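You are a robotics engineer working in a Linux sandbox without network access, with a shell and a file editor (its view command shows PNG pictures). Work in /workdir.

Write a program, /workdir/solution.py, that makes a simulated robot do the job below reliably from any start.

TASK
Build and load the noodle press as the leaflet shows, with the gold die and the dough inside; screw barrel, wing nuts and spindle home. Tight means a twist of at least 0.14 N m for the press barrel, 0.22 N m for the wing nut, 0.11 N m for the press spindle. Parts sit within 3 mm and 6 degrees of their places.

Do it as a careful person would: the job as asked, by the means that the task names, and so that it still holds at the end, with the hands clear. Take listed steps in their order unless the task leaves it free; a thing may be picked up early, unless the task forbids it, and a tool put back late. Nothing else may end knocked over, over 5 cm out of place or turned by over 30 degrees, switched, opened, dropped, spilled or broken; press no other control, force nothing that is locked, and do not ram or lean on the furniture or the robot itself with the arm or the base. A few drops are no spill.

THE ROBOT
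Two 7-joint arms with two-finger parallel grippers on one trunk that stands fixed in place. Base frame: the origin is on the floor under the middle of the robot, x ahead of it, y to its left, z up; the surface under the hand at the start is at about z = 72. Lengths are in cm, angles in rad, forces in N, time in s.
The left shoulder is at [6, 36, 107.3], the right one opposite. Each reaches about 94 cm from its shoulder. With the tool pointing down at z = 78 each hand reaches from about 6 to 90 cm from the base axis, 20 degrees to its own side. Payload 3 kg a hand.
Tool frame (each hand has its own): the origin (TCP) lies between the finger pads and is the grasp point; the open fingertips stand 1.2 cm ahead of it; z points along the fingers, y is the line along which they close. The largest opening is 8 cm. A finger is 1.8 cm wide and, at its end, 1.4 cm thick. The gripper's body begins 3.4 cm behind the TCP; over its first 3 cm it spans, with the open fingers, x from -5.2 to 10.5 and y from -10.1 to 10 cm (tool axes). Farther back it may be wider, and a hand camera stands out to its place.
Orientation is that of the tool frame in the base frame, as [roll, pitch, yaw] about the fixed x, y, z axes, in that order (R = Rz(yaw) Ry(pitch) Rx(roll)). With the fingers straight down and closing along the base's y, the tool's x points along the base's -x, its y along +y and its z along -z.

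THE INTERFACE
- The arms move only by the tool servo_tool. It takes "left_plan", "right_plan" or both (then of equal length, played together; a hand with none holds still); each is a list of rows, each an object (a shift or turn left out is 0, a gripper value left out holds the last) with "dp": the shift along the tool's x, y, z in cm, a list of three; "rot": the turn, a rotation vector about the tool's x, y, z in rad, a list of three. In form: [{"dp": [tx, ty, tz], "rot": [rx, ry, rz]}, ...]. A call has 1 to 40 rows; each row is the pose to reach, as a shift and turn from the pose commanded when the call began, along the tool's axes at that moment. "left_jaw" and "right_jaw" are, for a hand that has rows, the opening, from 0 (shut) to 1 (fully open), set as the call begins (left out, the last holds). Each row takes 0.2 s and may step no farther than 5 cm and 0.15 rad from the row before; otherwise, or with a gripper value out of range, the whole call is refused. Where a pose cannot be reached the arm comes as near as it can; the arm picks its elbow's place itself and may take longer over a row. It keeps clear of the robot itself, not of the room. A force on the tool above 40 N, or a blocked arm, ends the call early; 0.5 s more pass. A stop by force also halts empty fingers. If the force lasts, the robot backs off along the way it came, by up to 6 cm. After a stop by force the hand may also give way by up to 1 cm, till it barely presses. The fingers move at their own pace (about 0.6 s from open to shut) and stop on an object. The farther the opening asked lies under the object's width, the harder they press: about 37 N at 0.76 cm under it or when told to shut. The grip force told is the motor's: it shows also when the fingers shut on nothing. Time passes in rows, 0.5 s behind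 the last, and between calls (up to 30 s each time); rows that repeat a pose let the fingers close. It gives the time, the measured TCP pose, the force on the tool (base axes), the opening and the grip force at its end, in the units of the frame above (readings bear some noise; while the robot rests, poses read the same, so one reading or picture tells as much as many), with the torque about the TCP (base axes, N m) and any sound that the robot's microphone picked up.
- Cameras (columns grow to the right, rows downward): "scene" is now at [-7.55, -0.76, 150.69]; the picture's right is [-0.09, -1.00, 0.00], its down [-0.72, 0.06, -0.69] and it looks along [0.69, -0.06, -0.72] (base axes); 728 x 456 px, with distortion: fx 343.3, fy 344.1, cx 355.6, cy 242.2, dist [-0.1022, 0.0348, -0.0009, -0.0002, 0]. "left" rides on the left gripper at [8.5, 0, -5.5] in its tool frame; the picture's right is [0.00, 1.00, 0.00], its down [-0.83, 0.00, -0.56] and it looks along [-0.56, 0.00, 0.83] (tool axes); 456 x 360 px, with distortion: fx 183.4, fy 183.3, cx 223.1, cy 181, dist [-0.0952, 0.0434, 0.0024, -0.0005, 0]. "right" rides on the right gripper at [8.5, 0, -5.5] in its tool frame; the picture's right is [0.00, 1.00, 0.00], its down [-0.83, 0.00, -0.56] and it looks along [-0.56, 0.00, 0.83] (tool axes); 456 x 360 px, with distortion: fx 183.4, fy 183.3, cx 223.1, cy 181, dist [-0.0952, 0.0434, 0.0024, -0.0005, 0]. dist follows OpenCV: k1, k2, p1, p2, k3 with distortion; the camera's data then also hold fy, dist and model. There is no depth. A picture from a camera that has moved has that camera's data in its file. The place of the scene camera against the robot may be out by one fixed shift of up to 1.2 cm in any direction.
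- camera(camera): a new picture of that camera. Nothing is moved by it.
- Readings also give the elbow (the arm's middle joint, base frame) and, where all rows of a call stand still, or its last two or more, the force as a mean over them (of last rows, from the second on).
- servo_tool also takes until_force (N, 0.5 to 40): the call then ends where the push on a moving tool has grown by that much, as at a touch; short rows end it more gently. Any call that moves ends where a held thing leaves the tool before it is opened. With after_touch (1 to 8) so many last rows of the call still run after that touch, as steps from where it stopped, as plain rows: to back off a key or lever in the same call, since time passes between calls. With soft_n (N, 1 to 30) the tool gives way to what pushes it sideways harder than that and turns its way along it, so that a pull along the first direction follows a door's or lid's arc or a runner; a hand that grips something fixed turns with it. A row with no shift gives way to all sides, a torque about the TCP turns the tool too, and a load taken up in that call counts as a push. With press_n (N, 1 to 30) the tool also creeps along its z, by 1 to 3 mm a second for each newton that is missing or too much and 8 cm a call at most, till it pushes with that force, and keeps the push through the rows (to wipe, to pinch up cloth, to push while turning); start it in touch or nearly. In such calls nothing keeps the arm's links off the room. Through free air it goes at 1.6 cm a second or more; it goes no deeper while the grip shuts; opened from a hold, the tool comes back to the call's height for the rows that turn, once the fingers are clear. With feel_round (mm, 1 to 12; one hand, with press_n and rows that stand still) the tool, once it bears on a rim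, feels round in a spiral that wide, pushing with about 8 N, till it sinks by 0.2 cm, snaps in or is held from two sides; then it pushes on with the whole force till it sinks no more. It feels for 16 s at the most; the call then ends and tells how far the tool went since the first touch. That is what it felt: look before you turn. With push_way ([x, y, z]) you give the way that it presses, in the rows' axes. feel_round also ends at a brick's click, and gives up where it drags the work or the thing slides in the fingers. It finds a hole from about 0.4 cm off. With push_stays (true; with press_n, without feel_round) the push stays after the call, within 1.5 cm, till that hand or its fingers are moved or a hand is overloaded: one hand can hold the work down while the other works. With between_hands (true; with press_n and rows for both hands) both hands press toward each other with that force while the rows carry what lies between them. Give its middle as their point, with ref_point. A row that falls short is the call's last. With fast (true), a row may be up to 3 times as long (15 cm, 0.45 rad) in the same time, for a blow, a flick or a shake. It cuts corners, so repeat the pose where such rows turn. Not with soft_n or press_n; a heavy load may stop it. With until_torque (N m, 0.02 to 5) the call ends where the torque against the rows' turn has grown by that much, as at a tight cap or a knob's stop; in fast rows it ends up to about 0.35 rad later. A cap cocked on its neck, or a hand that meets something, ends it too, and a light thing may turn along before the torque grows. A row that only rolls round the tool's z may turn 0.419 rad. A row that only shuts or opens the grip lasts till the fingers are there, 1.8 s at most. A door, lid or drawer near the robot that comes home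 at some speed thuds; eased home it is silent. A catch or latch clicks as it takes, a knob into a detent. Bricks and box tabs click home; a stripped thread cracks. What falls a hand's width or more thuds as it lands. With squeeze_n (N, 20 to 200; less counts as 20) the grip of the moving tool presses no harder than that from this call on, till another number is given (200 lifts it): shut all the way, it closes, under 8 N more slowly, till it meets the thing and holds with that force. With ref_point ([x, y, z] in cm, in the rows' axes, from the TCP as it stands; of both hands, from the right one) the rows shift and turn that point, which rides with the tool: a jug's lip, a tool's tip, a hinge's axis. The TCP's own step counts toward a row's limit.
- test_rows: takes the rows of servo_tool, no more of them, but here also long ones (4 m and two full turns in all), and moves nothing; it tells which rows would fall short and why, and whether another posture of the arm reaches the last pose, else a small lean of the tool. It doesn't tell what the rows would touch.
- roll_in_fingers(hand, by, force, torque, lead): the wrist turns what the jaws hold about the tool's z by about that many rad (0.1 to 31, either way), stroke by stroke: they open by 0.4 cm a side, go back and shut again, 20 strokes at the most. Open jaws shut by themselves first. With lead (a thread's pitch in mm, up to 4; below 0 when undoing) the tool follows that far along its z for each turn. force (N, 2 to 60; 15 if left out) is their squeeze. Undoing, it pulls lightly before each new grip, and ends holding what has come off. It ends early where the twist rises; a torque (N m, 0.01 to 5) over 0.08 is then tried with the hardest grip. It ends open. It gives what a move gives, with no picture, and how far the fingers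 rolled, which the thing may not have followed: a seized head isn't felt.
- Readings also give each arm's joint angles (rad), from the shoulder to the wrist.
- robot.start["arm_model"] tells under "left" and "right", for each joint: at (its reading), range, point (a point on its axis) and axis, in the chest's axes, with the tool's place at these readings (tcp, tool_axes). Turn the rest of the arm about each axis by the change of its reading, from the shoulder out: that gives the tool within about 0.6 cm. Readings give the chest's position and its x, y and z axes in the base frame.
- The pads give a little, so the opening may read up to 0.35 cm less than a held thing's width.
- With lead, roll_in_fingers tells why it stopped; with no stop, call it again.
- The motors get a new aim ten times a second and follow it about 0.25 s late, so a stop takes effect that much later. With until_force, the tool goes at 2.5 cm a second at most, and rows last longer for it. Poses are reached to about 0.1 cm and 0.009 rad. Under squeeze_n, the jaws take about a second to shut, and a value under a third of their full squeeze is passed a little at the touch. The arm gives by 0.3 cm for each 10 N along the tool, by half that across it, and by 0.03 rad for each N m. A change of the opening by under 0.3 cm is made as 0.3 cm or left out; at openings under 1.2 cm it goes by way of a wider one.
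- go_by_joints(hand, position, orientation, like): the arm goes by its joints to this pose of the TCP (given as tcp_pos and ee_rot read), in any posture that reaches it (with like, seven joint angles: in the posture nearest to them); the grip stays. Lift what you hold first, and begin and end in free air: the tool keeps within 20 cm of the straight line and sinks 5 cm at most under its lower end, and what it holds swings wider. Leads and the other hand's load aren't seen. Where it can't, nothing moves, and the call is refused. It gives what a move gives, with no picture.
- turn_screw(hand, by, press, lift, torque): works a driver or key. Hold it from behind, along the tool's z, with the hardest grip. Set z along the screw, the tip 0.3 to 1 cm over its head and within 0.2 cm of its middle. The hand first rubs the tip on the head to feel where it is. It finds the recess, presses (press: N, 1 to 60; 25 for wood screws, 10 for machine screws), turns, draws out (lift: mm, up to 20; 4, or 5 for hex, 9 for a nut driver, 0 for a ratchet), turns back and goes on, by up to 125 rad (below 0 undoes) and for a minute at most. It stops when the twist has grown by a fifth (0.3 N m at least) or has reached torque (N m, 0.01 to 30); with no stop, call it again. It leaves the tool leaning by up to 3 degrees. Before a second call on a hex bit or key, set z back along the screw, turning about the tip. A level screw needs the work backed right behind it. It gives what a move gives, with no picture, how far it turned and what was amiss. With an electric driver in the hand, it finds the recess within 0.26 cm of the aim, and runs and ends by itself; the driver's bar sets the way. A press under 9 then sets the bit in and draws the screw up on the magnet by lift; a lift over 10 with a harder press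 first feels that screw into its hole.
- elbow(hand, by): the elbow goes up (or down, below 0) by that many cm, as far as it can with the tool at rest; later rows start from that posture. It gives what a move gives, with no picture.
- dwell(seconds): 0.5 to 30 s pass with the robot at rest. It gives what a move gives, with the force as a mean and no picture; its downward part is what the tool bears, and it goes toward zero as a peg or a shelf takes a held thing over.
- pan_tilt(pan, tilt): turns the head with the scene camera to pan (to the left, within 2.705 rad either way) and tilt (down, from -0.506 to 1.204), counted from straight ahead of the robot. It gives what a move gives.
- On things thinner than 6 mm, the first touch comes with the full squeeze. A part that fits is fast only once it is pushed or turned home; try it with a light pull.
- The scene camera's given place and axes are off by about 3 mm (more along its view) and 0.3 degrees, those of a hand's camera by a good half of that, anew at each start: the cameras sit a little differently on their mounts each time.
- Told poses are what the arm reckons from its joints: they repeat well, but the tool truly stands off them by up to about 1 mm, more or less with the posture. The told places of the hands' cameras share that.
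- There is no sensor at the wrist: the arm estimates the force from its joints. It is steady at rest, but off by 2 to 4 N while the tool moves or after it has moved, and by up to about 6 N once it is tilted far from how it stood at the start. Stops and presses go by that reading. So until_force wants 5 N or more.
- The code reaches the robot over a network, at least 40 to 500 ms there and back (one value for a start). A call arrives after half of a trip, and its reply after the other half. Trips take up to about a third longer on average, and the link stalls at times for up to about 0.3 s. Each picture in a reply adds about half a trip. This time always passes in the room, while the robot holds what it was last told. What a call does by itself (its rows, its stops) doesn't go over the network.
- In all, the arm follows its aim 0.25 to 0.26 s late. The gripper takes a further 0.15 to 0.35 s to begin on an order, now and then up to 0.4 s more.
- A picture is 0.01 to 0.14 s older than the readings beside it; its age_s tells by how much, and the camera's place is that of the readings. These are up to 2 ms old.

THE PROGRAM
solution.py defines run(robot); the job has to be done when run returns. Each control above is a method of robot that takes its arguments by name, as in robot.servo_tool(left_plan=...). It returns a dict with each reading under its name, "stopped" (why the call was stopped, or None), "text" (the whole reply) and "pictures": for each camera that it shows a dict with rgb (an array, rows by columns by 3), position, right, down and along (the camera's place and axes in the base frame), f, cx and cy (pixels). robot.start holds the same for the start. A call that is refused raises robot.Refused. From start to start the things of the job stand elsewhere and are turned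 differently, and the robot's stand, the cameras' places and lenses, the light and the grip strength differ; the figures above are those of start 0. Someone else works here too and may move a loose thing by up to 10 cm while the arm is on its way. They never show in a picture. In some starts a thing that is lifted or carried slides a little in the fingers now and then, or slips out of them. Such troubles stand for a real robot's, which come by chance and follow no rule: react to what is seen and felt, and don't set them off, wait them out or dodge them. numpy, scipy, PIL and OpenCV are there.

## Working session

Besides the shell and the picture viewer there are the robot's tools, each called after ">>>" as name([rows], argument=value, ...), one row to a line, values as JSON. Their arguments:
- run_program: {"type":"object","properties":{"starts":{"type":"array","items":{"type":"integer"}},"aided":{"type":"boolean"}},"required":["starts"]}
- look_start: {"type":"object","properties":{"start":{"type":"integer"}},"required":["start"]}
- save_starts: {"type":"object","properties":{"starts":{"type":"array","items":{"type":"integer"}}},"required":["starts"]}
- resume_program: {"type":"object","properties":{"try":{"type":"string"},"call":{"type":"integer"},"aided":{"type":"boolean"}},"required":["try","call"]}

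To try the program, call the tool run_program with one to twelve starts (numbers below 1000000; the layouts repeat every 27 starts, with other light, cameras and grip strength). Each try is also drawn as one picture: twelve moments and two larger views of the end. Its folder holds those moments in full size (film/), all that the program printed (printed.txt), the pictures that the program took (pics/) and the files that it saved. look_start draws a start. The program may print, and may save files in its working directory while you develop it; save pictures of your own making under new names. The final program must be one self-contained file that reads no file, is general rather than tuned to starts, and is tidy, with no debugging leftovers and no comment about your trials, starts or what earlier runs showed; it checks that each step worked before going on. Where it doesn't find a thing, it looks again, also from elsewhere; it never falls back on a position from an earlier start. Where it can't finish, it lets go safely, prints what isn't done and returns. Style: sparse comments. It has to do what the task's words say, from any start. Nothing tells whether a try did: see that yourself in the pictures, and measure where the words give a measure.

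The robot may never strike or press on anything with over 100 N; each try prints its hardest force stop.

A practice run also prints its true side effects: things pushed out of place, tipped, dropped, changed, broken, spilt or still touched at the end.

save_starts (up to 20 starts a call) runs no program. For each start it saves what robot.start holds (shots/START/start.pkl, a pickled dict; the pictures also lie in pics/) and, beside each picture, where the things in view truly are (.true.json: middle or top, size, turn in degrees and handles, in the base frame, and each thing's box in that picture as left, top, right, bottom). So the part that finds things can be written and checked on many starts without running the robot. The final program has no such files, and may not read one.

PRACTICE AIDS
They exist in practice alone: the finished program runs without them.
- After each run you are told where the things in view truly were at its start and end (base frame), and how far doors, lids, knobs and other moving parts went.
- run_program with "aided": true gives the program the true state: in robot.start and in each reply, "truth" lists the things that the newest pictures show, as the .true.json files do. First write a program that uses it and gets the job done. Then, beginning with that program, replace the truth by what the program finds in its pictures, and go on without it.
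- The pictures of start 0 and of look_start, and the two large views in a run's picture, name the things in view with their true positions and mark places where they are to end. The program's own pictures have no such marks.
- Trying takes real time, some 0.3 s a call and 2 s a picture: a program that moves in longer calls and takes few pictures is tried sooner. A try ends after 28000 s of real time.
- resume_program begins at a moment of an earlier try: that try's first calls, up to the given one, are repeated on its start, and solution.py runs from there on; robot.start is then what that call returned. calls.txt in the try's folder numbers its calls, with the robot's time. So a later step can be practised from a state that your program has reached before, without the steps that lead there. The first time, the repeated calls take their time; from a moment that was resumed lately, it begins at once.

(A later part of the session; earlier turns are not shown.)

```bash
cd /workdir; cat src/30_body.py src/40_planning.py
```

```text
# ---------------------------------------------------------------- the arm's reach and bulk

SIDES = {'right': 1, 'left': -1}
UPPER_ARM, FOREARM, WRIST_OFFSET, WRIST_BACK = 32.66, 39.28, 8.8, 20.7
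ROLL_RANGE = (-3.45, 1.9)
TIP = 1.25
PALM = np.array([(0, y, z, r) for y in np.linspace(-8.3, 8.3, 9) for z, r in ((-5.3, 2.0), (-8.0, 2.3))]
                + [(x, y, -4.3, 0.9) for x in (-1, 1) for y in (-9.2, 9.2)]
                + [(-3.7, 0, -6, 2), (9.4, 0, -6.2, 1.9), (3.5, 0, -8.8, 1), (5.3, 0, -8, 1), (7.1, 0, -7.2, 1)]
                + [(0, 0, z, 4.6) for z in (-13, -16.5, -20.5, -25)] + [(0, y, -12.7, 2.6) for y in (-6.5, 6.5)])
FINGER = np.array([(x, y, z, 0.45) for x in (-0.45, 0.45) for y in (0.45, 0.95) for z in (0.8, 0.0)]
                  + [(0, 1.1, -1.2, 0.95), (0, 1.6, -2.5, 1.05)])
TIPS = np.array([(x, y, TIP, 0) for x in (-0.9, 0.9) for y in (0, 1.4)])


def paired(balls, opening):
    """Both fingers' balls at each opening."""
    one = balls + np.multiply.outer(np.asarray(opening) / 2, [0, 1, 0, 0])[..., None, :]
    return np.concatenate([one, one * [1, -1, 1, 1]], -2)


def placed(T, balls):
    centres = carry(T, balls[..., :3])
    return np.concatenate([centres, np.broadcast_to(balls[..., 3:], centres.shape[:-1] + (1,))], -1)


def posture(hand, T):
    """For tool poses: the reach to spare, the last joint's angle and the balls of wrist and forearm."""
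    side = SIDES[hand]
    shoulder = np.array([6, -36 * side, 107.3])
    x, z = T[..., :3, 0], T[..., :3, 2]
    joint = T[..., :3, 3] - WRIST_BACK * z
    back = unit(across(shoulder - joint, z))
    for settled in (False, True):
        wrist = joint + WRIST_OFFSET * back
        span, line = norm(wrist - shoulder), unit(wrist - shoulder)
        bend = np.arccos(np.clip((span ** 2 + FOREARM ** 2 - UPPER_ARM ** 2) / (2 * span * FOREARM), -1, 1)) + 0.21
        forearm = np.cos(bend)[..., None] * line - np.sin(bend)[..., None] * unit(across(Z, line))
        if not settled:
            back = -unit(across(forearm + line, z))
    in_plane = np.hypot(dot(line, back), dot(line, z))
    pitch = np.arctan2(-dot(line, back), dot(line, z)) - np.arccos(np.clip(np.cos(bend) / in_plane, -1, 1))
    roll = wrap(side * np.arctan2(dot(np.cross(back, x), z), dot(back, x)) + 0.785) - 0.785
    spare = np.minimum.reduce([UPPER_ARM + FOREARM - 0.15 - span, 10 * (pitch + 0.45),
                               10 * (roll - ROLL_RANGE[0]), 10 * (ROLL_RANGE[1] - roll)])
    inner = side * np.cross(z, back)
    links = [(wrist - b * back + i * inner - f * forearm, r) for b, i, f, r in (
        (4.4, 0, 0, 5.0), (0, 0, 0, 5.4), (0, 4, 0, 5.6), (0, 8, 0, 5.2), (0, 8.5, 6, 3.6), (0, 8.5, 11, 3.4),
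        (0, 6, 17, 4.4), (0, 0, 23, 6.2), (0, 0, 31, 6.2))]
    balls = np.stack([np.concatenate([c, np.full(c.shape[:-1] + (1,), r)], -1) for c, r in links], -2)
    return spare, roll, balls


# ---------------------------------------------------------------- choosing grasps and resting places

FIXED = ('board', 'rails', 'block', 'leaflet', 'stand')
ROUND = ('cup', 'die', 'barrel', 'dough', 'piston', 'spindle')
BARS = ('bridge', 'yoke')
FLOORS = ('board', 'stand')
STAND_LEEWAY = 4.3
STAND_CREEP = 0.13  # how far the stand may turn along when the barrel is tightened
SEAT_HEIGHT = {'cup': 2.8, 'bridge': 7.4, 'die': 8.1, 'barrel': 10.5, 'dough': 10.2, 'piston': 13.3, 'yoke': 16.2,
               'nut': 17.85, 'spindle': 18.0}

# axis: the part's axis along which the fingers close (None: across a round part); rise: the TCP above the anchor
# pinch: one finger goes into the part; frail: the part is only wedged, and not to be carried far
Hold = namedtuple('Hold', 'axis anchor rise width opening use cost pinch frail', defaults=('', 0, False, False))
STANDING_HOLDS = {
    'cup': [Hold(None, (0, 0, 0), 1.0, 5.5, 7.4, 'seat')],
    'bridge': [Hold(Y, (x, 0, 0), 0.6, 5.8, 7.6, '', abs(x)) for x in (0, -2.5, 2.5, -4.5, 4.5)]
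    + [Hold(Y, (0, y, 0), 0.65, 1.75, 2.5, 'seat', 0, True) for y in (-2.03, 2.03)],
    'die': [Hold(None, (0, 0, 0), 1.05, 3.6, 5.2, 'seat')],
    'barrel': [Hold(None, (0, 0, 0), 2.3, 4.0, 6.0, 'seat'), Hold(None, (0, 0, 0), 2.8, 5.3, 7.0, '', 9)],
    'dough': [Hold(None, (0, 0, 0), 0.8, 2.78, 4.6, 'seat')],
    'piston': [Hold(None, (0, 0, 0), 1.5, 1.68, 3.6, 'seat'), Hold(None, (0, 0, 0), 0.0, 3.2, 4.8, '', 4)],
    'yoke': [Hold(Y, (x, 0, 0), 0.8, 3.0, 4.6, 'seat' if abs(x) < 3 else '', abs(x)) for x in (0, -2.5, 2.5, -5, 5, -7, 7)],
    'nut': [Hold(X, (0, 0, 0), 0.85, 3.8, 5.2, 'seat')],
    'spindle': [Hold(None, (0, 0, 2.35), 0.45, 4.2, 6.2, 'seat')],
}
LYING_HOLDS = {
    'cup': [Hold(None, (0, 0, 0.6), 0.2, 5.3, 7.4, 'tip up')],
    'bridge': [Hold(Z, (x, 0, -0.3), 2.0, 1.0, 3.0) for x in (-3.5, 3.5)],
    'die': [Hold(None, (0, 0, 0.3), 0.2, 3.6, 5.2, 'tip up')],
    'barrel': [Hold(None, (0, 0, 1.2), 0.2, 4.0, 6.2, 'tip up')],
    'dough': [Hold(None, (0, 0, 0.4), 0.1, 2.78, 4.6, 'tip up')],
    'piston': [Hold(None, (0, 0, 1.0), 0.1, 1.68, 3.8, 'tip up'), Hold(None, (0, 0, -0.7), 0.2, 3.2, 4.8, '', 2)],
    'yoke': [Hold(Z, (0, 0, 0), 1.0, 1.2, 3.2)],
    'nut': [Hold(Z, (0, 0, -0.25), 0.0, 1.56, 4.0), Hold(X, (0, 0, 0.75), 0.0, 3.7, 5.2, 'tip up', 3, frail=True)],
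    'spindle': [Hold(None, (0, 0, 2.45), 0.1, 4.2, 6.2, 'tip up', 1), Hold(None, (0, 0, 0.3), 0.4, 1.0, 3.4),
                Hold(Z, (0, 0, 2.35), 1.95, 1.6, 3.8, '', 6)],
}
Grasp = namedtuple('Grasp', 'hand T hold opening in_hand cost')
Move = namedtuple('Move', 'grasp place cost')


def standing(part):
    return abs(part.up[2]) > 0.7


def topside(part):
    return part.T[:3, 2] * np.sign(part.up[2]) if standing(part) else Z


def floor_height(points, world, kinds=FLOORS):
    """The height of the table, board or stand base under each point."""
    height = np.full(points.shape[:-1], TABLE)
    for thing in (t for t in world if t.kind in kinds):
        for plate in thing.shape.solids[:1 + (thing.kind == 'rails')]:
            local = carry(plate.to_local @ inv(thing.T), points)
            top = carry(thing.T, plate.corners)[:, 2].max()
            height = np.where((np.abs(local[..., :2]) < plate.half[:2] + 0.1).all(-1), np.maximum(height, top), height)
    return height


def tip_room(T, opening, shut, world):
    """How far the fingertips stay above the floor and the rails as they shut."""
    tips = np.concatenate([placed(T, paired(TIPS, o))[..., :3] for o in np.linspace(opening, shut, 3)], -2)
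    return (tips[..., 2] - floor_height(tips, world, (*FLOORS, 'rails'))).min(-1)


def bulk(hand, T):
    spare, _, arm = posture(hand, T)
    return spare, np.concatenate([placed(T, PALM), arm], -2)


def room(balls, world):
    """Clearance from the things and the table."""
    return np.minimum(clearance(balls, world), (balls[..., 2] - balls[..., 3]).min(-1) - TABLE)


def strain(hand, T, opening, world, shut=None):
    """How awkward each tool pose is; infinite where it is out of reach or touches something, open or while shutting."""
    cost = np.full(len(T), np.inf)
    spare, balls = bulk(hand, T)
    ok = np.flatnonzero(spare > 0)
    if len(ok):
        gap = room(balls[ok], world)
        wide = np.broadcast_to(opening, len(T))[ok]
        fingers = [paired(FINGER, o) for o in ([wide] if shut is None else np.linspace(wide, shut, 3))]
        play = clearance(placed(T[ok], np.concatenate(fingers, -2)), [t for t in world if t.kind != 'board'])
        cost[ok] = np.where((gap < 0.3) | (play < 0.05), np.inf,
                            5 * (1.5 - gap).clip(0) + 25 * (0.8 - gap).clip(0) + 12 * (0.6 - play).clip(0)
                            + 2 * (2 - spare[ok]).clip(0))
    return cost


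def grasp_poses(part, hold, pitches, turn_step, twists=(0,), backs=(0,)):
    """Tool poses for one hold, with the twist of the fingers against the part, the pitch and the shortfall."""
    axis, upward = part.T[:3, 2], topside(part)
    if hold.axis is None and standing(part):
        closings, twists = unit(across(level(np.arange(0, 2 * np.pi - 0.01, turn_step)), upward)), (0,)
    else:
        along = np.cross(Z, axis) if hold.axis is None else part.T[:3, :3] @ hold.axis
        closings = np.outer([1, -1], unit(across(along, upward)))
    index, twist, pitch, back = (a.ravel() for a in np.meshgrid(range(len(closings)), twists, pitches, backs))
    y = np.einsum('nij,nj->ni', turn(np.outer(twist, Z)), closings[index])
    z = np.einsum('nij,nj->ni', turn(y * pitch[:, None]), -unit(across(Z, y)))
    p = carry(part.T, np.array([hold.anchor], float)) + hold.rise * upward - back[:, None] * unit(across(z, Z))
    return pose(p, np.stack([np.cross(y, z), y, z], -1)), twist, pitch, back


def grasps(part, world, hands, use=None, fine=False, most=40):
    """The workable grasps of a part, best first. With use, only those for seating it or for tipping it up."""
    found = []
    for hold in (STANDING_HOLDS if standing(part) else LYING_HOLDS)[part.kind]:
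        if hold.use != use and (use or hold.pinch):
            continue
        pitches = np.radians([0] if use == 'seat' else [-51, -47, -43, 43, 47, 51] if use else
                             np.arange(-50, 51, 2.5 if fine else 12.5))
        twists = np.radians(np.arange(-45, 46, 3)) if fine and part.kind in ('nut', 'spindle') else (0,)
        T, twist, pitch, back = grasp_poses(part, hold, pitches, np.radians(3 if fine else 15), twists,
                                            (0, 0.5) if fine else (0,))
        opening = np.minimum(hold.opening + 1.5 * np.abs(twist), 8)
        lift = (0.08 - tip_room(T, opening, hold.width, world)).clip(0)
        T[:, 2, 3] += lift
        anchor = carry(part.T, np.array([hold.anchor], float))[0]
        lowest_tip = dot(placed(T, paired(TIPS, hold.width))[..., :3] - anchor, topside(part)).min(-1)
        too_high = (lowest_tip - max(0, hold.rise - 1.1) + 0.3).clip(0)
        base = hold.cost + (4 * np.abs(pitch) + 6 * hold.frail) * (not use) + 14 * np.abs(twist) + 8 * back + 3 * lift + 15 * too_high
        base += 0 if hold.axis is None or standing(part) else 40 * max(0, abs(part.up @ hold.axis) - 0.35)
        for tried in part.tried_grasps:
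            base += 7 * (np.abs(T[:, :3, 1] @ tried[:3, 1]) > 0.93) * (T[:, :3, 2] @ tried[:3, 2] > 0.95) * (
                norm(T[:, :3, 3] - tried[:3, 3]) < 1.5)
        keep = np.flatnonzero((too_high < 0.55) & ((use != 'tip up') | (T[:, :3, 2] @ part.T[:3, 2] < 0)))
        for hand in hands:
            cost = base[keep] + strain(hand, T[keep], opening[keep], world, hold.width)
            order = np.argsort(cost)[:min(most, np.isfinite(cost).sum())]
            if not len(order):
                continue
            way = shifted(T[keep[order], None], np.outer([0, 1.2, 2.5, 5], Z))
            wide = np.repeat(opening[keep[order], None], 4, 1)
            free = np.isfinite(strain(hand, way.reshape(-1, 4, 4), wide.ravel(), world)).reshape(-1, 4)
            free &= clearance(placed(way, PALM), [part]) > 0.1
            free &= hold.pinch | (clearance(placed(way, paired(FINGER, wide)), [part]) > -0.1)
            for i in order[free.all(1)]:
                k = keep[i]
                gripped = pose(anchor) @ spin(twist[k]) @ pose(-anchor) @ part.T
                found.append(Grasp(hand, T[k], hold, opening[k], inv(T[k]) @ gripped, cost[i]))
    return sorted(found, key=lambda g: g.cost)


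def any_grasps(part, world):
    found = grasps(part, world, SIDES)
    if not found or found[0].cost > 12:
        found = sorted(found + grasps(part, world, SIDES, fine=True), key=lambda g: g.cost)
    return found


def seats(kind, stand, stud=0.0):
    """The poses in which a part sits right on the stand."""
    turns = np.array([0, np.pi]) if kind in BARS else np.arange(48) * np.pi / 24
    return stand.T @ pose([stud, 0, SEAT_HEIGHT[kind]]) @ spin(turns)


def finished_press(stand):
    return [Thing(kind, seats(kind, stand)[0]) for kind in ('cup', 'bridge', 'barrel', 'yoke')]


def seat_strain(hand, in_hand, width, targets, world):
    """How awkward it is to bring the held part down to each target, as far as the fingers go."""
    T = targets @ inv(in_hand)
    things = [t for t in world if t.kind not in ('cup', 'die', 'barrel', 'dough', 'piston') or norm(t.p - targets[0, :3, 3]) > 8]
    rise = np.clip(95 - T[0, 2, 3], 1, 9)
    return np.max([strain(hand, shifted(T, h * Z), width + 0.8, things) for h in (0.7, rise / 2, rise)], 0)


def seating_hands(kind, targets, world):
    """The hands that can best seat this kind of part."""
    sample = Thing(kind, targets[0])
    costs = dict.fromkeys(SIDES, np.inf)
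    for hold, hand in itertools.product([h for h in STANDING_HOLDS[kind] if h.use == 'seat'], SIDES):
        for T in grasp_poses(sample, hold, [0], np.pi)[0]:
            costs[hand] = min(costs[hand], seat_strain(hand, inv(T) @ sample.T, hold.width, targets, world).min())
    if not np.isfinite(min(costs.values())):
        raise Trouble(f'no hand reaches the place of the {kind}')
    return [hand for hand in SIDES if costs[hand] < min(costs.values()) + 3]


def resting_poses(part, world, upright):
    """Where the part could be put down, and a cost for each pose."""
    headings = spin(np.arange(24) * np.pi / 12)
    R = part.T[:3, :3]
    if upright:
        R = turn(swing(R[:, 2], Z)) @ R
        headings = headings @ spin(-heading(R))
    elif part.kind == 'nut' and part.up[2] < -0.35:
        R = turn(swing(R[:, 1] * np.sign(R[2, 1]), Z)) @ R
    if part.kind == 'spindle' and upright:
        block = next(t for t in world if t.kind == 'block')
        return shifted(headings @ pose(R=R), block.p + 4.0 * Z), np.zeros(24)
    board = next(t for t in world if t.kind == 'board')
    others = [t for t in world if t is not board]
    grid = np.array([(x, y, 0) for x in np.arange(-29, 29.1, 1.45) for y in np.arange(-12.5, 7, 1.3)])
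    spots = carry(board.T, grid) - (part.shape.corners @ R.T)[:, 2].min() * Z
    spots = spots[clearance(np.c_[spots, np.full(len(spots), 2.0)][:, None], others) > 0]
    poses = shifted(headings @ pose(R=R), spots[:, None])
    hull = part.shape.hull[::2]
    outline = carry(poses[:, :1] if part.kind in ROUND and upright else poses, hull[(hull @ R.T)[:, 2] < 1.5])
    edge = (board.shape.solids[0].half[:2] - np.abs(carry(inv(board.T), outline))[..., :2]).min((-1, -2))
    gap = clearance(np.concatenate([outline, np.full(outline.shape[:-1] + (1,), 2.4)], -1), others) + 2
    overhang = 3.5 if part.kind in BARS else -0.8
    cost = np.where((gap < 0.4) | (edge < -overhang), np.inf,
                    3 * (2.4 - gap).clip(0) + 0.4 * (5 - gap) + 2 * (1.5 - edge).clip(0) + 0.3 * (4 - edge).clip(0))
    cost = np.broadcast_to(cost + 0.08 * norm(spots - part.p)[:, None], poses.shape[:2])
    return poses[np.isfinite(cost)], cost[np.isfinite(cost)]


def following_grasps(kind, T, use, world):
    """The grasps for this use on a part resting at T, in the part's frame, with their openings."""
    sample, found = Thing(kind, T), []
    for hold in (STANDING_HOLDS if standing(sample) else LYING_HOLDS)[kind]:
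        if hold.use == use and hold.anchor[0] == 0:
            G = grasp_poses(sample, hold, np.radians([-47, 47] if use == 'tip up' else [0]), np.pi / 2)[0]
            G[:, 2, 3] += (0.08 - tip_room(G, hold.width, hold.width, [t for t in world if t.kind == 'board'])).clip(0)
            found += [(inv(T) @ g, hold.opening) for g in G if use == 'seat' or g[:3, 2] @ T[:3, 2] < 0 < g[2, 0]]
    return found


def place_strain(grasp, poses, world, slants):
    """Tool poses that put the held part down, if need be slanted toward how it was taken, and how awkward each is."""
    cost, best = np.full(len(poses), np.inf), poses.copy()
    level_poses, centre = poses @ inv(grasp.in_hand), poses[:, :3, 3]
    lean = swing(level_poses[:, :3, 2], -Z)
    for slant in slants:
        T = pose(centre + 0.7 * slant * Z, turn(unit(lean) * slant)) @ pose(-centre) @ level_poses
        drop = (0.03 - tip_room(T, grasp.opening, grasp.hold.width, world)).clip(0)
        T[:, 2, 3] += drop
        here = strain(grasp.hand, T, grasp.opening, world, grasp.hold.width) + 16 * slant + np.where(drop > 0.7, np.inf, 10 * drop)
        best[here < cost], cost = T[here < cost], np.minimum(cost, here)
        if np.min(cost) < 2:
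            break
    return best, cost + 3 * norm(lean)


def plan_move(part, world, options, upright, follow=None, future=()):
    """The best way to put the part down elsewhere. follow: the hands and the use of the grasp that is to come next."""
    later = [*world, *future]
    poses, base = resting_poses(part, later, upright) if options else ([], None)
    if not len(poses):
        return None
    nexts = list(itertools.product(follow[0], following_grasps(part.kind, poses[0], follow[1], world))) if follow else []
    if nexts:
        near = np.any([posture(hand, poses @ G)[0] > 0.5 for hand, (G, _) in nexts], 0)
        poses, base = poses[near], base[near]
    slants = (0, 0.13, 0.26) if upright and part.kind != 'spindle' else (0,)
    best, tried, after = None, [], np.full(len(poses), np.nan if nexts else 0.0)
    for grasp in options:
        if not len(poses) or len(tried) >= 10 or best and (grasp.cost > best.cost - 4 or len(tried) >= 4):
            break
        if any(g.hand == grasp.hand and g.hold is grasp.hold and g.T[2, :3] @ grasp.T[2, :3] > 0.995
               and (part.kind in ROUND and standing(part) or g.T[:3, 1] @ grasp.T[:3, 1] > 0.9) for g in tried):
            continue
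        tried.append(grasp)
        spare, roll, _ = posture(grasp.hand, poses @ inv(grasp.in_hand))
        cost = grasp.cost + base + 0.8 * np.abs(roll - posture(grasp.hand, grasp.T)[1])
        if grasp.hold.frail:
            cost += (2.5 if upright else 0.3) * (norm(poses[:, :3, 3] - part.p) - 1.5).clip(0) + 3 * max(0, TABLE_EDGE + 5.5 - part.p[0])
        order = np.flatnonzero(spare > -1)[np.argsort(cost[spare > -1])][:1500]
        for batch in np.split(order, range(150, len(order), 300)):
            if not len(batch) or best and cost[batch[0]] > best.cost - 4:
                break
            new = batch[np.isnan(after[batch])]
            if len(new):
                after[new] = np.min([strain(hand, poses[new] @ G, opening, later) for hand, (G, opening) in nexts], 0)
            batch = batch[np.isfinite(after[batch])]
            if len(batch):
                T, total = place_strain(grasp, poses[batch], world, slants)
                total += cost[batch] + after[batch]
                if total.min() < (best.cost if best else np.inf):
                    best = Move(grasp, T[total.argmin()], total.min())
    return best


def plan_step(part, world, hands, targets, future=(), leeway=0):
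    """The next thing to do with a part: a grasp to seat it (no place), or a move that brings that nearer."""
    if part.up[2] > 0.997 - 0.0003 * leeway and targets is not None:
        for grasp in grasps(part, world, hands, 'seat')[:12]:
            if grasp.cost < 22 + leeway and np.isfinite(seat_strain(grasp.hand, grasp.in_hand, grasp.hold.width, targets, world)).any():
                return Move(grasp, None, grasp.cost)
    if part.up[2] < -0.7 or part.kind in BARS and not standing(part):
        return None
    if part.kind == 'spindle':
        hands = ['right' if next(t for t in world if t.kind == 'block').p[1] < 0 else 'left']
    if standing(part):
        upright, use = True, 'seat'
    else:
        move = plan_move(part, world, grasps(part, world, SIDES, 'tip up'), True, (hands, 'seat'), future)
        if move and move.cost < 30 + leeway:
            return move
        upright, use = False, 'tip up'
    options = any_grasps(part, world)
    return (plan_move(part, world, options, upright, (hands, use), future)
            or plan_move(part, world, options, upright, (list(SIDES), use), future))


def stand_strain(stand):
    """How hard it is for the right hand to work over the stand's middle, and for either hand over its studs."""
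    def spare(hand, x, z):
        return posture(hand, tool(carry(stand.T @ spin(np.array([0, -STAND_CREEP])), np.array([[x, 0, z]]))[:, 0], 0.0))[0]

    studs = min(np.max([spare(hand, x, 21) for hand in SIDES], 0).min() for x in (-POST, POST))
    return 25 * max(0, 1.0 - spare('right', 0, 23.5)[0]) + 25 * max(0, 0.45 - studs)


def displacement(T, home):
    """How far the stand is from its home, as a share of what is allowed."""
    turned = wrap(heading(T) - heading(home), np.pi) - STAND_CREEP / 2
    return max(norm((T - home)[:3, 3]) / STAND_LEEWAY, abs(turned) / 0.33)


def plan_shift(stand, home, world, part=None):
    """Plans to lift the stand by one post and slide it, so that it is in reach and the part can be grasped."""
    others = [t for t in world if t is not stand]
    options = grasps(part, [t for t in others if t is not part], SIDES, fine=True, most=700) if part else []
    balls = np.array([bulk(g.hand, g.T)[1] for g in options[:1500]])
    base = np.array([g.cost for g in options[:1500]])
    points = np.vstack([carry(t.T, t.shape.hull) for t in others if t.kind != 'board'])

    def gap_around(T):
        return clearance(np.c_[points, np.zeros(len(points))], [Thing('stand', T)])

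    def slide(post, pivot, step):
        return pose(post + step, turn(swing(unit(post - pivot), unit(post + step - pivot)))) @ pose(-post)

    def worth(T):
        moved = Thing('stand', T)
        cost = stand_strain(moved) + (displacement(T, home) > 1) * (6 if part else 30)
        if part:
            gap = clearance(balls, [moved]) if len(balls) else np.zeros(0)
            cost += np.min(base + 5 * (1.5 - gap).clip(0) + 25 * (0.9 - gap).clip(0) + 30 * (gap < 0.4), initial=99)
        return cost

    best, least, least_gap = None, worth(stand.T) - 3, min(0.6, gap_around(stand.T) - 0.1)
    for end in (-1, 1):
        post, pivot = carry(stand.T, np.array([[end * POST, 0, 15.2], [-end * 10, 0, 15.2]]))
        T = tool(post, np.arange(24) * np.pi / 12)
        grips = [(strain(hand, T, 3.2, others) + np.abs(posture(hand, T)[1] + 0.8) * 0.3, hand) for hand in SIDES]
        costs, hand = min(grips, key=lambda g: g[0].min())
        for dx, dy in itertools.product((0, -2, -4, -6), np.arange(-9, 9.1, 1.0)) if np.isfinite(costs.min()) else ():
            grip, (halfway, motion) = T[costs.argmin()], (slide(post, pivot, share * np.array([dx, dy, 0])) for share in (0.5, 1))
            if posture(hand, motion @ grip)[0] < 0.3 or min(gap_around(m @ stand.T) for m in (halfway, motion)) < least_gap:
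                continue
            cost = worth(motion @ stand.T) + 0.4 * abs(dy) + 1.2 * abs(dx)
            if cost < least:
                best, least = Move(Grasp(hand, grip, None, 3.2, inv(grip) @ stand.T, 0), motion @ grip, cost), cost
    return best


def drag_path(hand, hole, board):
    """The shifts that draw a hole toward the hand's shoulder; from behind the board they first go round its end."""
    along, behind, _ = carry(inv(board.T), hole[None])[0]
    half, path = board.shape.solids[0].half, np.zeros((1, 3))
    if behind > half[1] - 1 and abs(along) < half[0] + 12:
        corner = [SIDES[hand] * (half[0] + 14) - along, max(0, half[1] + 1.9 - behind), 0]
        path = np.linspace(0, board.T[:3, :3] @ corner, 12)
    return np.vstack([path, path[-1] + np.outer([2, 4, 6, 8], unit(across([6, -36 * SIDES[hand], 0] - hole - path[-1], Z)))])


def plan_drag(bar, world):
    """Plans to draw a bar nearer with a fingertip in one of its end holes. Returns the hand and the tool's poses."""
    best, least = None, np.inf
    board = next(t for t in world if t.kind == 'board')
    yaw, slope, side = (a.ravel() for a in np.meshgrid(np.arange(24) * np.pi / 12, np.arange(0.4, 0.9, 0.1), (-0.3, 0, 0.3)))
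    for hand, hole in itertools.product(SIDES, carry(bar.T, np.array([[-POST, 0, 0.55], [POST, 0, 0.55]]))):
        path = drag_path(hand, hole, board)
        inward = np.arctan2(-36 * SIDES[hand] - hole[1], 6 - hole[0])
        start = tool(hole, yaw, np.cross(Z, level(inward + side)) * slope[:, None])
        tips = placed(start, paired(TIPS, 0.0))[..., :3]
        heights = np.sort(tips[..., 2], 1)
        start[:, :3, 3] += hole - tips[np.arange(len(tips)), tips[..., 2].argmin(1)]
        cost = sum(strain(hand, shifted(start, step), 0.0, world) for step in (*path, 4 * Z)) / len(path)
        cost += 10 * (0.7 - heights[:, 1] + heights[:, 0]).clip(0) + 3 * slope + 0.1 * norm(path[-1]) + (path[1] @ (bar.p - hole) > 0) * 9
        cost += 30 * (0.3 - clearance(np.c_[hole + path, np.full(len(path), 1.9)], [t for t in world if t is not board])).clip(0)
        if cost.min() < least:
            best, least = (hand, shifted(start[cost.argmin()], path)), cost.min()
    return best
```

```bash
cd /workdir; cat src/60_hand.py src/70_cell.py
```

```text
# ---------------------------------------------------------------- moving one hand

def bearing(hand, T, roll):
    """A tool pose as place, lean and yaw, with the yaw counted so that the last joint stays in its range."""
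    lean = swing(-Z, T[:3, 2])
    expected = np.arctan2(T[1, 3] + 36 * SIDES[hand], T[0, 3] - 6) - SIDES[hand] * roll
    yaw = expected + wrap(heading(turn(-lean) @ T[:3, :3] @ DOWN) - expected)
    return np.r_[T[:3, 3], lean, yaw]


def row_count(a, b, step, angle=0.135):
    d = b - a
    turning = (norm(d[3:]) + 0.15 * min(norm(d[3:6]), abs(d[6]))) / (2.9 if norm(d[:6]) < 1e-9 else 1)
    return int(np.ceil(max(norm(d[:3]) / step, turning / angle) - 1e-9))


def leg(a, b, step, angle=0.135):
    rows = np.linspace(a, b, row_count(a, b, step, angle) + 1)[1:]
    return tool(rows[:, :3], rows[:, 6], rows[:, 3:6]) if len(rows) else np.zeros((0, 4, 4))


def routes(a, b, loaded):
    """Ways from a to b: up, across and down, the lowest first. A load may go round by the front or the side."""
    far = norm((a - b)[:2]) > 6
    low = max(min(a[2], b[2]), 0 if loaded else 82) if far else max(a[2], b[2])
    tops = [(np.r_[a[:2], max(a[2], h), a[3:]], np.r_[b[:2], max(b[2], h), b[3:]], h)
            for h in [low] + [h for h in (78, 80, 84, 88, 92, 95, 98, 101, 105) if h > low + 1]]
    lanes = [[(x, y) for y in ys] for x in (67, 62) for ys in ([a[1]], [b[1]], [a[1], b[1]])]
    lanes += [[(x, a[1] + dy) for x in xs] for dy in (-14, -7, 7, 14) for xs in ([a[0]], [a[0], 64]) if a[0] > 70 and b[2] < 85]
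    for lane, (start, end, height) in itertools.product([[]] + lanes * (loaded and bool(far)), tops):
        lengths = np.cumsum(norm(np.diff([a[:2], *lane, b[:2]], axis=0)))
        in_passing = np.hypot(lengths[-1], end[2] - start[2]) / 4.6 * 0.11 + 0.15
        extra = np.eye(7)[6] * (b - a - np.clip(b - a, -in_passing, in_passing))
        for first, last in [(start + extra, end), (start, end - extra)] * int(abs(extra[6]) > 0.3) + [(start, end)]:
            corners = [np.r_[xy, height, (first + (last - first) * s / lengths[-1])[3:]] for xy, s in zip(lane, lengths)]
            yield [a, start, first, *corners, last, end, b]
    for start, end, _ in tops:
        yield [a, start, np.r_[min(60, a[0], b[0]), (start + end)[1:3] / 2, 0, 0, 0, (a[6] + b[6]) / 2], end, b]


def hazard(way, world):
    """How bad it would be if the load fell on this way: from high up, among things or near the edge of the reach."""
    p = np.vstack([np.linspace(a[:3], b[:3], row_count(a, b, 4.6) + 1) for a, b in zip(way, way[1:]) if norm(b - a) > 0.01] + [way[0][:3]])
    below = np.c_[p[:, :2], np.tile([TABLE + 1, 3.5], (len(p), 1))]
    awkward = (clearance(below[:, None], [t for t in world if t.kind != 'board']) < 0) | (abs(p[:, 0] - 72) > 13)
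    return (p[:, 2] - TABLE + 3) @ (1 + 2 * awkward)


class Hand:
    def __init__(self, cell, name):
        self.cell, self.name, self.lens = cell, name, Lens()
        self.load = self.grasp = None
        self.parked = False

    def reading(self, key):
        return self.cell.reply[f'{self.name}_{key}']

    @property
    def T(self):
        return pose(self.reading('tcp_pos'), Rotation.from_euler('xyz', self.reading('ee_rot')).as_matrix())

    @property
    def p(self):
        return self.T[:3, 3]

    @property
    def opening(self):
        return self.reading('opening')

    @property
    def roll(self):
        return self.reading('joint angles')[6]

    @property
    def yaw(self):
        return bearing(self.name, self.T, self.roll)[6]

    @property
    def twist(self):
        """The torque against a clockwise turn."""
        return self.reading('ft_torque')[2]

    @property
    def held(self):
        return Thing(self.load.kind, self.T @ self.load.T)

    def look(self):
        picture = self.cell.robot.camera(camera=self.name)['pictures'][self.name]
        return View(picture, self.T, self.opening, self.lens)

    def feels_load(self):
        return self.opening > self.grasp.hold.width - 0.75 and (self.load.kind == 'dough' or self.reading('grasp_force') > 1)

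    def check_hold(self):
        if self.load and not self.feels_load():
            raise Trouble(f'the {self.load.kind} slipped in the fingers')

    def send(self, shifts, turns, jaw=None, **options):
        """Plays rows given in the tool's axes. Returns why the call stopped, if it did."""
        options[f'{self.name}_plan'] = [{'dp': list(map(float, d)), 'rot': list(map(float, w))} for d, w in zip(shifts, turns)]
        if jaw is not None:
            options[f'{self.name}_jaw'] = float(np.clip(jaw / 8, 0, 1))
        self.parked = False
        self.cell.reply = self.cell.robot.servo_tool(**options)
        return self.cell.reply['stopped']

    def play(self, poses, jaw=None, **options):
        """Goes through poses of the base frame."""
        while len(poses):
            rows = inv(self.T) @ poses[:40]
            turns = rotvec(rows)
            count = next((i for i in range(1, len(rows)) if norm(turns[i]) > 2.95), len(rows))
            stopped = self.send(rows[:count, :3, 3], turns[:count], jaw, **options)
            if stopped:
                return stopped
            poses, jaw = poses[count:], None
            if len(poses):
                poses = np.concatenate([self.between(poses[0], 4.6)[:-1], poses])
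        return None

    def between(self, goal, step, angle=0.135):
        start = self.T
        d, w = goal[:3, 3] - start[:3, 3], rotvec(goal @ inv(start))
        rolls_only = norm(d) < 0.3 and norm(across(w, start[:3, 2])) < 0.02 and norm(w) > 0.3
        count = int(np.ceil(max(norm(d) / step, norm(w) / (0.145 if rolls_only else angle), 1)))
        share = np.arange(1, count + 1)[:, None] / count
        return pose(start[:3, 3] + share * d, turn(share * w) @ start[:3, :3])

    def line(self, goal, step=3.0, jaw=None, **options):
        return self.play(self.between(goal, step), jaw, **options)

    def settle(self, goal, within=0.06):
        """Goes to a near pose and takes out what the joints' friction leaves."""
        for _ in range(3):
            if norm((self.p - goal[:3, 3])[:2]) < within and abs(self.p[2] - goal[2, 3]) < 0.15 \
                    and norm(rotvec(goal @ inv(self.T))) < within / 10:
                break
            self.line(goal, 1.5)

    def touch_down(self, goal, force=6.0, step=0.3):
        """Sinks toward the pose, slowly at the end; true if something was met on the way."""
        drag = np.clip(-self.reading('contact_force')[2], 0, 6)
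        poses = self.between(goal, step)
        if self.p[2] > goal[2, 3] + 1:
            poses = np.concatenate([self.between(shifted(goal, 0.6 * Z), step), shifted(goal, np.outer([0.4, 0.25, 0.12, 0], Z))])
        return 'force' in (self.play(poses, until_force=float(force + drag)) or '')

    def feel_round(self, width):
        """Feels for a hole under the load; true if the load sank or is held from two sides."""
        still = np.zeros((3, 3))
        return 'sank' in (self.send(still, still, press_n=6, feel_round=width, push_way=list(map(float, -self.T[2, :3]))) or '')

    def rise(self, height, jaw=None):
        self.line(shifted(self.T, height * Z), 2.5, jaw)

    def set_jaw(self, opening, **options):
        self.send(np.zeros((2, 3)), np.zeros((2, 3)), opening, **options)

    def wait(self):
        self.cell.reply = self.cell.robot.dwell(seconds=0.5)

    def gaps(self, poses, world):
        spare, balls = bulk(self.name, poses)
        extra = paired(FINGER, self.opening)
        if self.load:
            hull = carry(self.load.T, self.load.shape.hull)
            extra = np.vstack([extra, np.c_[hull, np.full(len(hull), 0.3)]])
        gap = room(balls, world)
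        return spare, gap, np.minimum(gap, room(placed(poses, extra), world))

    def route(self, goal, world):
        a, b = bearing(self.name, self.T, self.roll), bearing(self.name, goal, posture(self.name, goal)[1])
        ends = self.gaps(np.array([self.T, goal]), world)
        best, best_margin = None, -np.inf
        ways = routes(a, b, self.load is not None)
        for way in sorted(ways, key=lambda w: hazard(w, world)) if self.load else ways:
            parts = [leg(p, q, 1.4, 0.09) for p, q in zip(way, way[1:])]
            poses = np.concatenate([goal[None], *parts])
            spare, bulk_gap, gap = self.gaps(poses, world)
            crossing = slice(1 + len(parts[0]), len(poses) - len(parts[-1]))
            short_hop = norm(a[:3] - b[:3]) < 8 and norm((a - b)[:2]) < 2 and norm((a - b)[3:]) < 0.2
            wanted = min(1.3, ends[2].min() - 0.3) if short_hop else 1.3
            margin = min(gap[crossing].min(initial=9) - wanted, bulk_gap.min() - min(0.5, ends[1].min() - 0.3),
                         (spare.min() - min(0, ends[0].min())) / 2 + 0.5)
            if margin > best_margin:
                best, best_margin = way, margin
            if margin >= 0:
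                break
        if best_margin < -1.0:
            raise Trouble('no free way for the hand')
        steps = [2.5] + [4.0 if self.load else 4.6] * (len(best) - 3) + [3.0]
        legs = [rows for rows in map(leg, best, best[1:], steps) if len(rows)] or [goal[None]]
        if self.load:  # a repeated row keeps the arm from cutting the corner
            legs = [np.concatenate([rows, rows[-1:]]) for rows in legs[:-1]] + legs[-1:]
        return np.concatenate(legs)

    def go(self, goal, jaw=None):
        """Travels to the pose around everything that is known."""
        self.cell.make_way(self)
        for attempt in range(3):
            if attempt == 2 or self.is_wound_up():
                self.unwind()
            stopped = self.play(self.route(goal, self.cell.obstacles()), jaw)
            self.check_hold()
            if stopped and 'left the tool' not in stopped:
                raise Trouble(f'the arm was stopped: {stopped}')
            if norm(self.p - goal[:3, 3]) < 1 and norm(rotvec(goal @ inv(self.T))) < 0.06 and not self.is_wound_up():
                return self.lift_elbow()
        raise Trouble('the arm did not get there')

    def lift_elbow(self):
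        """Keeps the elbow at the top, where the model of the arm has it."""
        joints = self.reading('joint angles')
        if abs(np.sin(joints[1]) * np.sin(joints[2])) > 0.24:
            self.cell.reply = self.cell.robot.elbow(hand=self.name, by=30)
            note('elbow', self.name, joints[2], None, self.reading('joint angles')[2])

    def is_wound_up(self):
        joints = self.reading('joint angles')
        return abs(joints[2]) > 1.5 or abs(joints[4]) > 2.5

    def unwind(self):
        """Takes up the arm's usual posture, well away from the work."""
        note('unwind', self.name, 0, None, self.reading('joint angles'))
        self.draw_back(52, 36, 104)
        self.cell.reply = self.cell.robot.go_by_joints(
            hand=self.name, position=list(self.reading('tcp_pos')), orientation=list(self.reading('ee_rot')),
            like=[0, -0.2, 0, 2.4, 0, 1, float(posture(self.name, self.T)[1])])

    def draw_back(self, x, outward, z):
        side = SIDES[self.name]
        yaw = np.clip(side * self.yaw, -1.7, 2.9) * side
        self.play(self.route(tool([x, -outward * side, z], yaw), self.cell.obstacles()))

    def park(self):
        self.draw_back(38, 47, 101)
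        self.parked = True


# ---------------------------------------------------------------- keeping track of the work place

KIT = ('bridge', 'yoke', 'cup', 'piston', 'die', 'spindle', 'ribbon die', 'barrel', 'dough', 'nut', 'nut')
LEAST_SCORE = {**dict.fromkeys(('board', 'stand', *KIT), 0.5), 'die': 0.45, 'nut': 0.42, 'dough': 0.3, 'spindle': 0.3, 'ribbon die': 0.55}
CAMERA, CAMERA_SLOPE = np.array([8.5, 0, -5.5]), 0.594
LOOKOUTS = {'left': [(59, 20, 0.33), (69, 22, 0.42), (67, 7, 0.42), (59, 2, 0.33)],
            'right': [(59, -19, 0.33), (68, -17, 0.42), (69, -40, 0.42), (59, -42, 0.33)]}


def aimed(eye, yaw, slope):
    """The tool pose that puts the camera at eye, looking along yaw at this slope from the vertical."""
    R = turn(np.multiply.outer(yaw, Z)) @ turn(np.multiply.outer(CAMERA_SLOPE - slope, Y)) @ DOWN
    return pose(eye - R @ CAMERA, R)


def best_fit(thing, steps, views, world, slack, basis=np.eye(3)):
    """The best of the fits that start from where the thing is expected, and from these steps away."""
    starts = [Thing(thing.kind, moved(thing.T, np.kron(np.eye(2), basis) @ step)) for step in np.vstack([np.zeros(6), *steps])]
    fits = [fit(start, views, world, slack, basis=basis) for start in starts]
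    return max(fits, key=lambda f: f.share + 0.03 * (f is fits[0]))


def gone_by(thing, T):
    """How far the thing's corners are at most from where they would be at T."""
    return norm(carry(thing.T, thing.shape.corners) - carry(T, thing.shape.corners)).max()


def rating(thing, views, known):
    return match(thing, np.zeros((1, 3)), views, clue_maps(thing.kind, views, known))[0]


class Cell:
    def __init__(self, robot):
        self.robot, self.reply = robot, robot.start
        self.hands = {name: Hand(self, name) for name in SIDES}
        self.fixed, self.built, self.loose, self.mirages = [], [], [], []
        self.stand = self.home = None

    def obstacles(self, *without):
        return [t for t in (*self.fixed, self.stand, *self.built, *self.loose) if t and t not in without]

    def make_way(self, hand):
        for other in self.hands.values():
            if other is not hand and not other.parked:
                other.park()

    def known(self, kind):
        return next(t for t in self.obstacles() if t.kind == kind)

    def missing(self):
        kinds = list(KIT)
        for thing in self.built + self.loose:
            kinds.remove(thing.kind)
        return kinds

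    def overview(self):
        views = []
        for hand in sorted(self.hands.values(), key=lambda h: (h.parked, h.name)):
            taken = []
            for x, y, slope in LOOKOUTS[hand.name]:
                hand.go(aimed(np.array([x, y, 105]), 0, slope), 8)
                taken.append(hand.look())
            if not hand.lens.calibrated:
                calibrate(taken)
            views += taken
        return views

    def survey(self):
        """Looks over the whole table and brings the list of things up to date."""
        views = self.overview()
        self.find_furnishings(views)
        for part in list(self.loose):
            thing, score = self.locate(part, views, 2.5)
            note('again', part.kind, score, thing)
            if score < LEAST_SCORE[part.kind]:
                self.loose.remove(part)
            elif norm(thing.p - part.p) > 0.5:
                part.T = thing.T
        for kind in self.missing():
            thing, score = find(kind, views, self.obstacles() + [t for t in self.mirages if t.kind == kind])
            note('survey', kind, score, thing)
            if score >= LEAST_SCORE[kind]:
                self.loose.append(thing)
        for kind in self.missing():
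            self.search_closely(kind, views)

    def find_furnishings(self, views):
        board, score = find('board', views, [])
        note('board', 'board', score, board)
        if score >= LEAST_SCORE['board'] and not (self.fixed and gone_by(furnishings(board)[0], self.fixed[0].T) < 1):
            self.fixed[:3] = furnishings(board)
        if not self.fixed:
            raise Trouble('the board was not found')
        if self.stand:
            return self.follow_stand(views, slack=0.5, least_change=0.6)
        stand, score = find('stand', views, self.fixed)
        if score < LEAST_SCORE['stand']:
            raise Trouble('the stand was not found')
        self.fixed += find_leaflet(views, [*self.fixed, stand])
        self.stand, self.home = stand, stand.T.copy()

    def search_closely(self, kind, views):
        for spot in spots(kind, views, clue_maps(kind, views, self.obstacles()), None, 0):
            if self.search_near(kind, spot, 3):
                return

    def search_near(self, kind, spot, within):
        spot = np.r_[spot[:2], floor_height(spot[None], self.obstacles())[0] + 1.5]
        views = self.look_at(spot, 2)
        thing, score = find(kind, views, self.obstacles(), spot, within) if views else (None, 0)
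        note('closely', kind, score, thing)
        if score >= LEAST_SCORE[kind]:
            self.loose.append(thing)
        return score >= LEAST_SCORE[kind]

    def look_for(self, hand, part):
        """Finds a part that has got away: straight under where it was, near by, or anywhere."""
        views, known = [hand.look()], self.obstacles()
        over_barrel = self.built and self.built[-1].kind == 'barrel' and norm((part.p - self.stand.p)[:2]) < 4
        if part.kind == 'dough' and over_barrel and self.dough_is_in(self.look_at(self.built[-1].p + 3 * Z)):
            return self.loose.append(Thing('dough', seats('dough', self.stand)[0]))
        drops = np.arange(0, footing(part, known) + 0.5, 0.25)
        scores = match(part, -np.outer(drops, Z), views, clue_maps(part.kind, views, [])) if len(drops) else np.zeros(0)
        candidates = [find(part.kind, views, known, part.p, 4)]
        for drop in drops[np.argsort(-scores)[:2]]:
            thing = fit(Thing(part.kind, shifted(part.T, -drop * Z)), views, known, [0.3, 0.3, 0.3, 0.05, 0.05, 0.1]).thing
            if clearance(np.r_[thing.p, 1.0][None], [t for t in known if t.kind != 'board']) < 2 + 3 * (part.kind in BARS):
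                candidates.append((thing, rating(thing, views, []) - 0.1))
        thing, score = max(candidates, key=lambda c: c[1])
        note('lost', part.kind, score, thing, [c[1] for c in candidates])
        if score >= LEAST_SCORE[part.kind]:
            self.loose.append(thing)
        elif not self.search_near(part.kind, part.p, 12):
            self.survey()

    def look_at(self, point, count=1, hands=SIDES, earlier=()):
        """Views of a point from near by, each from another side."""
        yaw, slope, far = (a.ravel() for a in np.meshgrid(np.arange(24) * np.pi / 12, (0.2, 0.4, 0.6, 0.8), (15, 19, 24)))
        eyes = point - far[:, None] * (np.sin(slope)[:, None] * level(yaw) - np.cos(slope)[:, None] * Z)
        T, cost, views = aimed(eyes, yaw, slope), 0.6 * far + 5 * np.abs(slope - 0.5), []
        for thing in self.obstacles():
            local = carry(inv(thing.T), np.vstack([point, eyes]))
            cost += 10 * np.any([solid.hides(local[1:], local[0], 0.8) for solid in thing.shape.solids if solid.distance(local[:1]) > 0.8], 0)
        for _ in range(count):
            stale = sum(2 * (7 - norm(eyes - view.eye)).clip(0) for view in (*earlier, *views))
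            costs = {hand: cost + stale + 3 * strain(hand.name, T, 8.0, self.obstacles()) + 4 * hand.parked
                     + np.abs(posture(hand.name, T)[1] - hand.roll) for hand in map(self.hands.get, hands)}
            hand = min(costs, key=lambda h: costs[h].min())
            if np.isfinite(costs[hand].min()):
                hand.go(T[costs[hand].argmin()], 8)
                views.append(hand.look())
        return views

    def locate(self, part, views, within):
        known = self.obstacles(part)
        if part.p[2] < 78 and not (part.kind == 'spindle' and part.up[2] > 0.9):
            return find(part.kind, views, known, part.p, within + 3 * (part.kind in BARS))
        thing = best_fit(part, np.outer([-0.35, 0.35], np.eye(6)[5]), views, known, [0.3, 0.3, 0.3, 0.03, 0.03, 0.2]).thing
        return thing, rating(thing, views, [])

    def inspect(self, part, grasp):
        """Looks at the part on the way down to the grasp and corrects its pose. False if it is not where it was."""
        hand, least, views = self.hands[grasp.hand], LEAST_SCORE[part.kind], []
        for rise, opening in ((11, 8), (5, grasp.opening)):
            T = shifted(grasp.T, rise * Z)
            if unit(carry(T, CAMERA[None])[0] - part.p)[2] > 0.6 and np.isfinite(strain(hand.name, T[None], opening, self.obstacles(part))):
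                hand.go(T, opening)
                views.append(hand.look())
            else:
                views += self.look_at(part.p, 1, [hand.name], views)
            if len(views) == 1:
                thing, score = self.locate(part, views, 2.5)
                note('look', part.kind, score, thing)
                if score < 0.85 * least:
                    thing, score = self.locate(part, views, 12)
                    note('wide', part.kind, score, thing)
                if score >= least and norm(thing.p - part.p) > 1.5:
                    part.T = thing.T
                    return False
        return self.confirm(part, views, [hand.name])

    def confirm(self, part, views=(), hands=SIDES):
        """Corrects the part's pose from near views, with new ones in doubt. False if it is not where it was."""
        least = LEAST_SCORE[part.kind]
        thing, score = self.locate(part, views, 2.5) if views else (None, 0)
        note('both', part.kind, score, thing, *([rating(thing, [v], self.obstacles(part)) for v in views] if thing else []))
        if score < least + 0.05 or rating(thing, views[-1:], self.obstacles(part)) < 0.4 * least:
            thing, score = self.locate(part, [*views[-1:], *self.look_at(part.p, 2, hands, views)], 2.5)
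            note('doubt', part.kind, score, thing)
        if score < 0.85 * least:
            self.loose.remove(part)
            self.mirages.append(part)
            if not self.search_near(part.kind, part.p, 12):
                self.survey()
            return False
        part.T = thing.T
        return True

    def dough_is_in(self, views):
        """The empty bore mirrors the gold die; dough that is stuck in the mouth is bright."""
        barrel, shares = self.known('barrel'), []
        points = barrel.p + np.c_[ring(0.9, 12), np.full(12, 1.25)]
        for view in views:
            at_mouth = points + (view.eye - points) * 1.65 / (view.eye[2] - points[0, 2])
            uv = view.project(points[norm((at_mouth - barrel.p)[:, :2]) < 1.55])
            if len(uv):
                shares += list(lookup(view.likeness('die') + view.likeness('dough'), uv[None]).ravel())
        note('bore', 'dough', np.mean(shares), None, len(shares))
        return len(shares) > 2 and np.mean(shares) < 0.45

    def follow_stand(self, views, held=(), slack=0.25, least_change=0):
        """Corrects the pose of the stand, and with it that of the parts on it. False if it is not to be seen."""
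        stand = self.stand

        def refit(T, slack):
            world = [*self.fixed, *self.loose, *held, *(Thing(t.kind, T @ inv(stand.T) @ t.T) for t in self.built)]
            return fit(Thing('stand', T), views, world, [slack, slack, 0.06, 0, 0, slack / 10], (1.2 * slack, 0.6 * slack, 0.15, 0.06, 0.0))

        result = refit(stand.T, slack)
        enough = 0.6 * result.sight
        for reach in (1.2, 2.4):
            if result.share < 0.5 and result.sight > 60:
                steps = itertools.product((-reach, 0, reach), (-reach, 0, reach), [0], [0], [0], (-0.1, 0, 0.1))
                starts = [moved(result.thing.T, np.array(step)) for step in steps]
                found = find('stand', views, self.fixed, stand.p, 12)[0] if reach > 2 else None
                starts += [found.T @ spin(np.pi * (found.T[:3, 0] @ stand.T[:3, 0] < 0))] if found else []
                result = max([result] + [refit(T, 0.6) for T in starts], key=lambda f: f.share * min(f.sight, enough))
        note('stand', 'stand', result.share, result.thing, result.sight)
        if result.share < 0.42 and result.sight > 60:
            return False
        motion = shifted(result.thing.T, (stand.p - result.thing.p) * Z) @ inv(stand.T)
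        for thing in (stand, *self.built) if gone_by(result.thing, stand.T) > least_change else ():
            thing.T = motion @ thing.T
        return True

    def follow_load(self, hand, view):
        """Corrects how the part sits in the fingers. False if it is not to be seen there."""
        slides = [sign * step for sign in (-1, 1) for step in np.diag([0.6, 0, 0.6, 0, 0.15, 0])[[0, 2, 4]]]
        result = best_fit(hand.held, slides, [view], [], [0.25, 0.04, 0.1, 0.005, 0.03, 0.05], hand.T[:3, :3])
        note('held', hand.load.kind, result.share, result.thing, result.sight, (inv(hand.T) @ result.thing.T - hand.load.T)[:3, 3], rating(result.thing, [view], []))
        hand.load.T = inv(hand.T) @ result.thing.T
        return result.share + rating(result.thing, [view], []) > (0.4 if hand.load.kind == 'dough' else 0.65)
```

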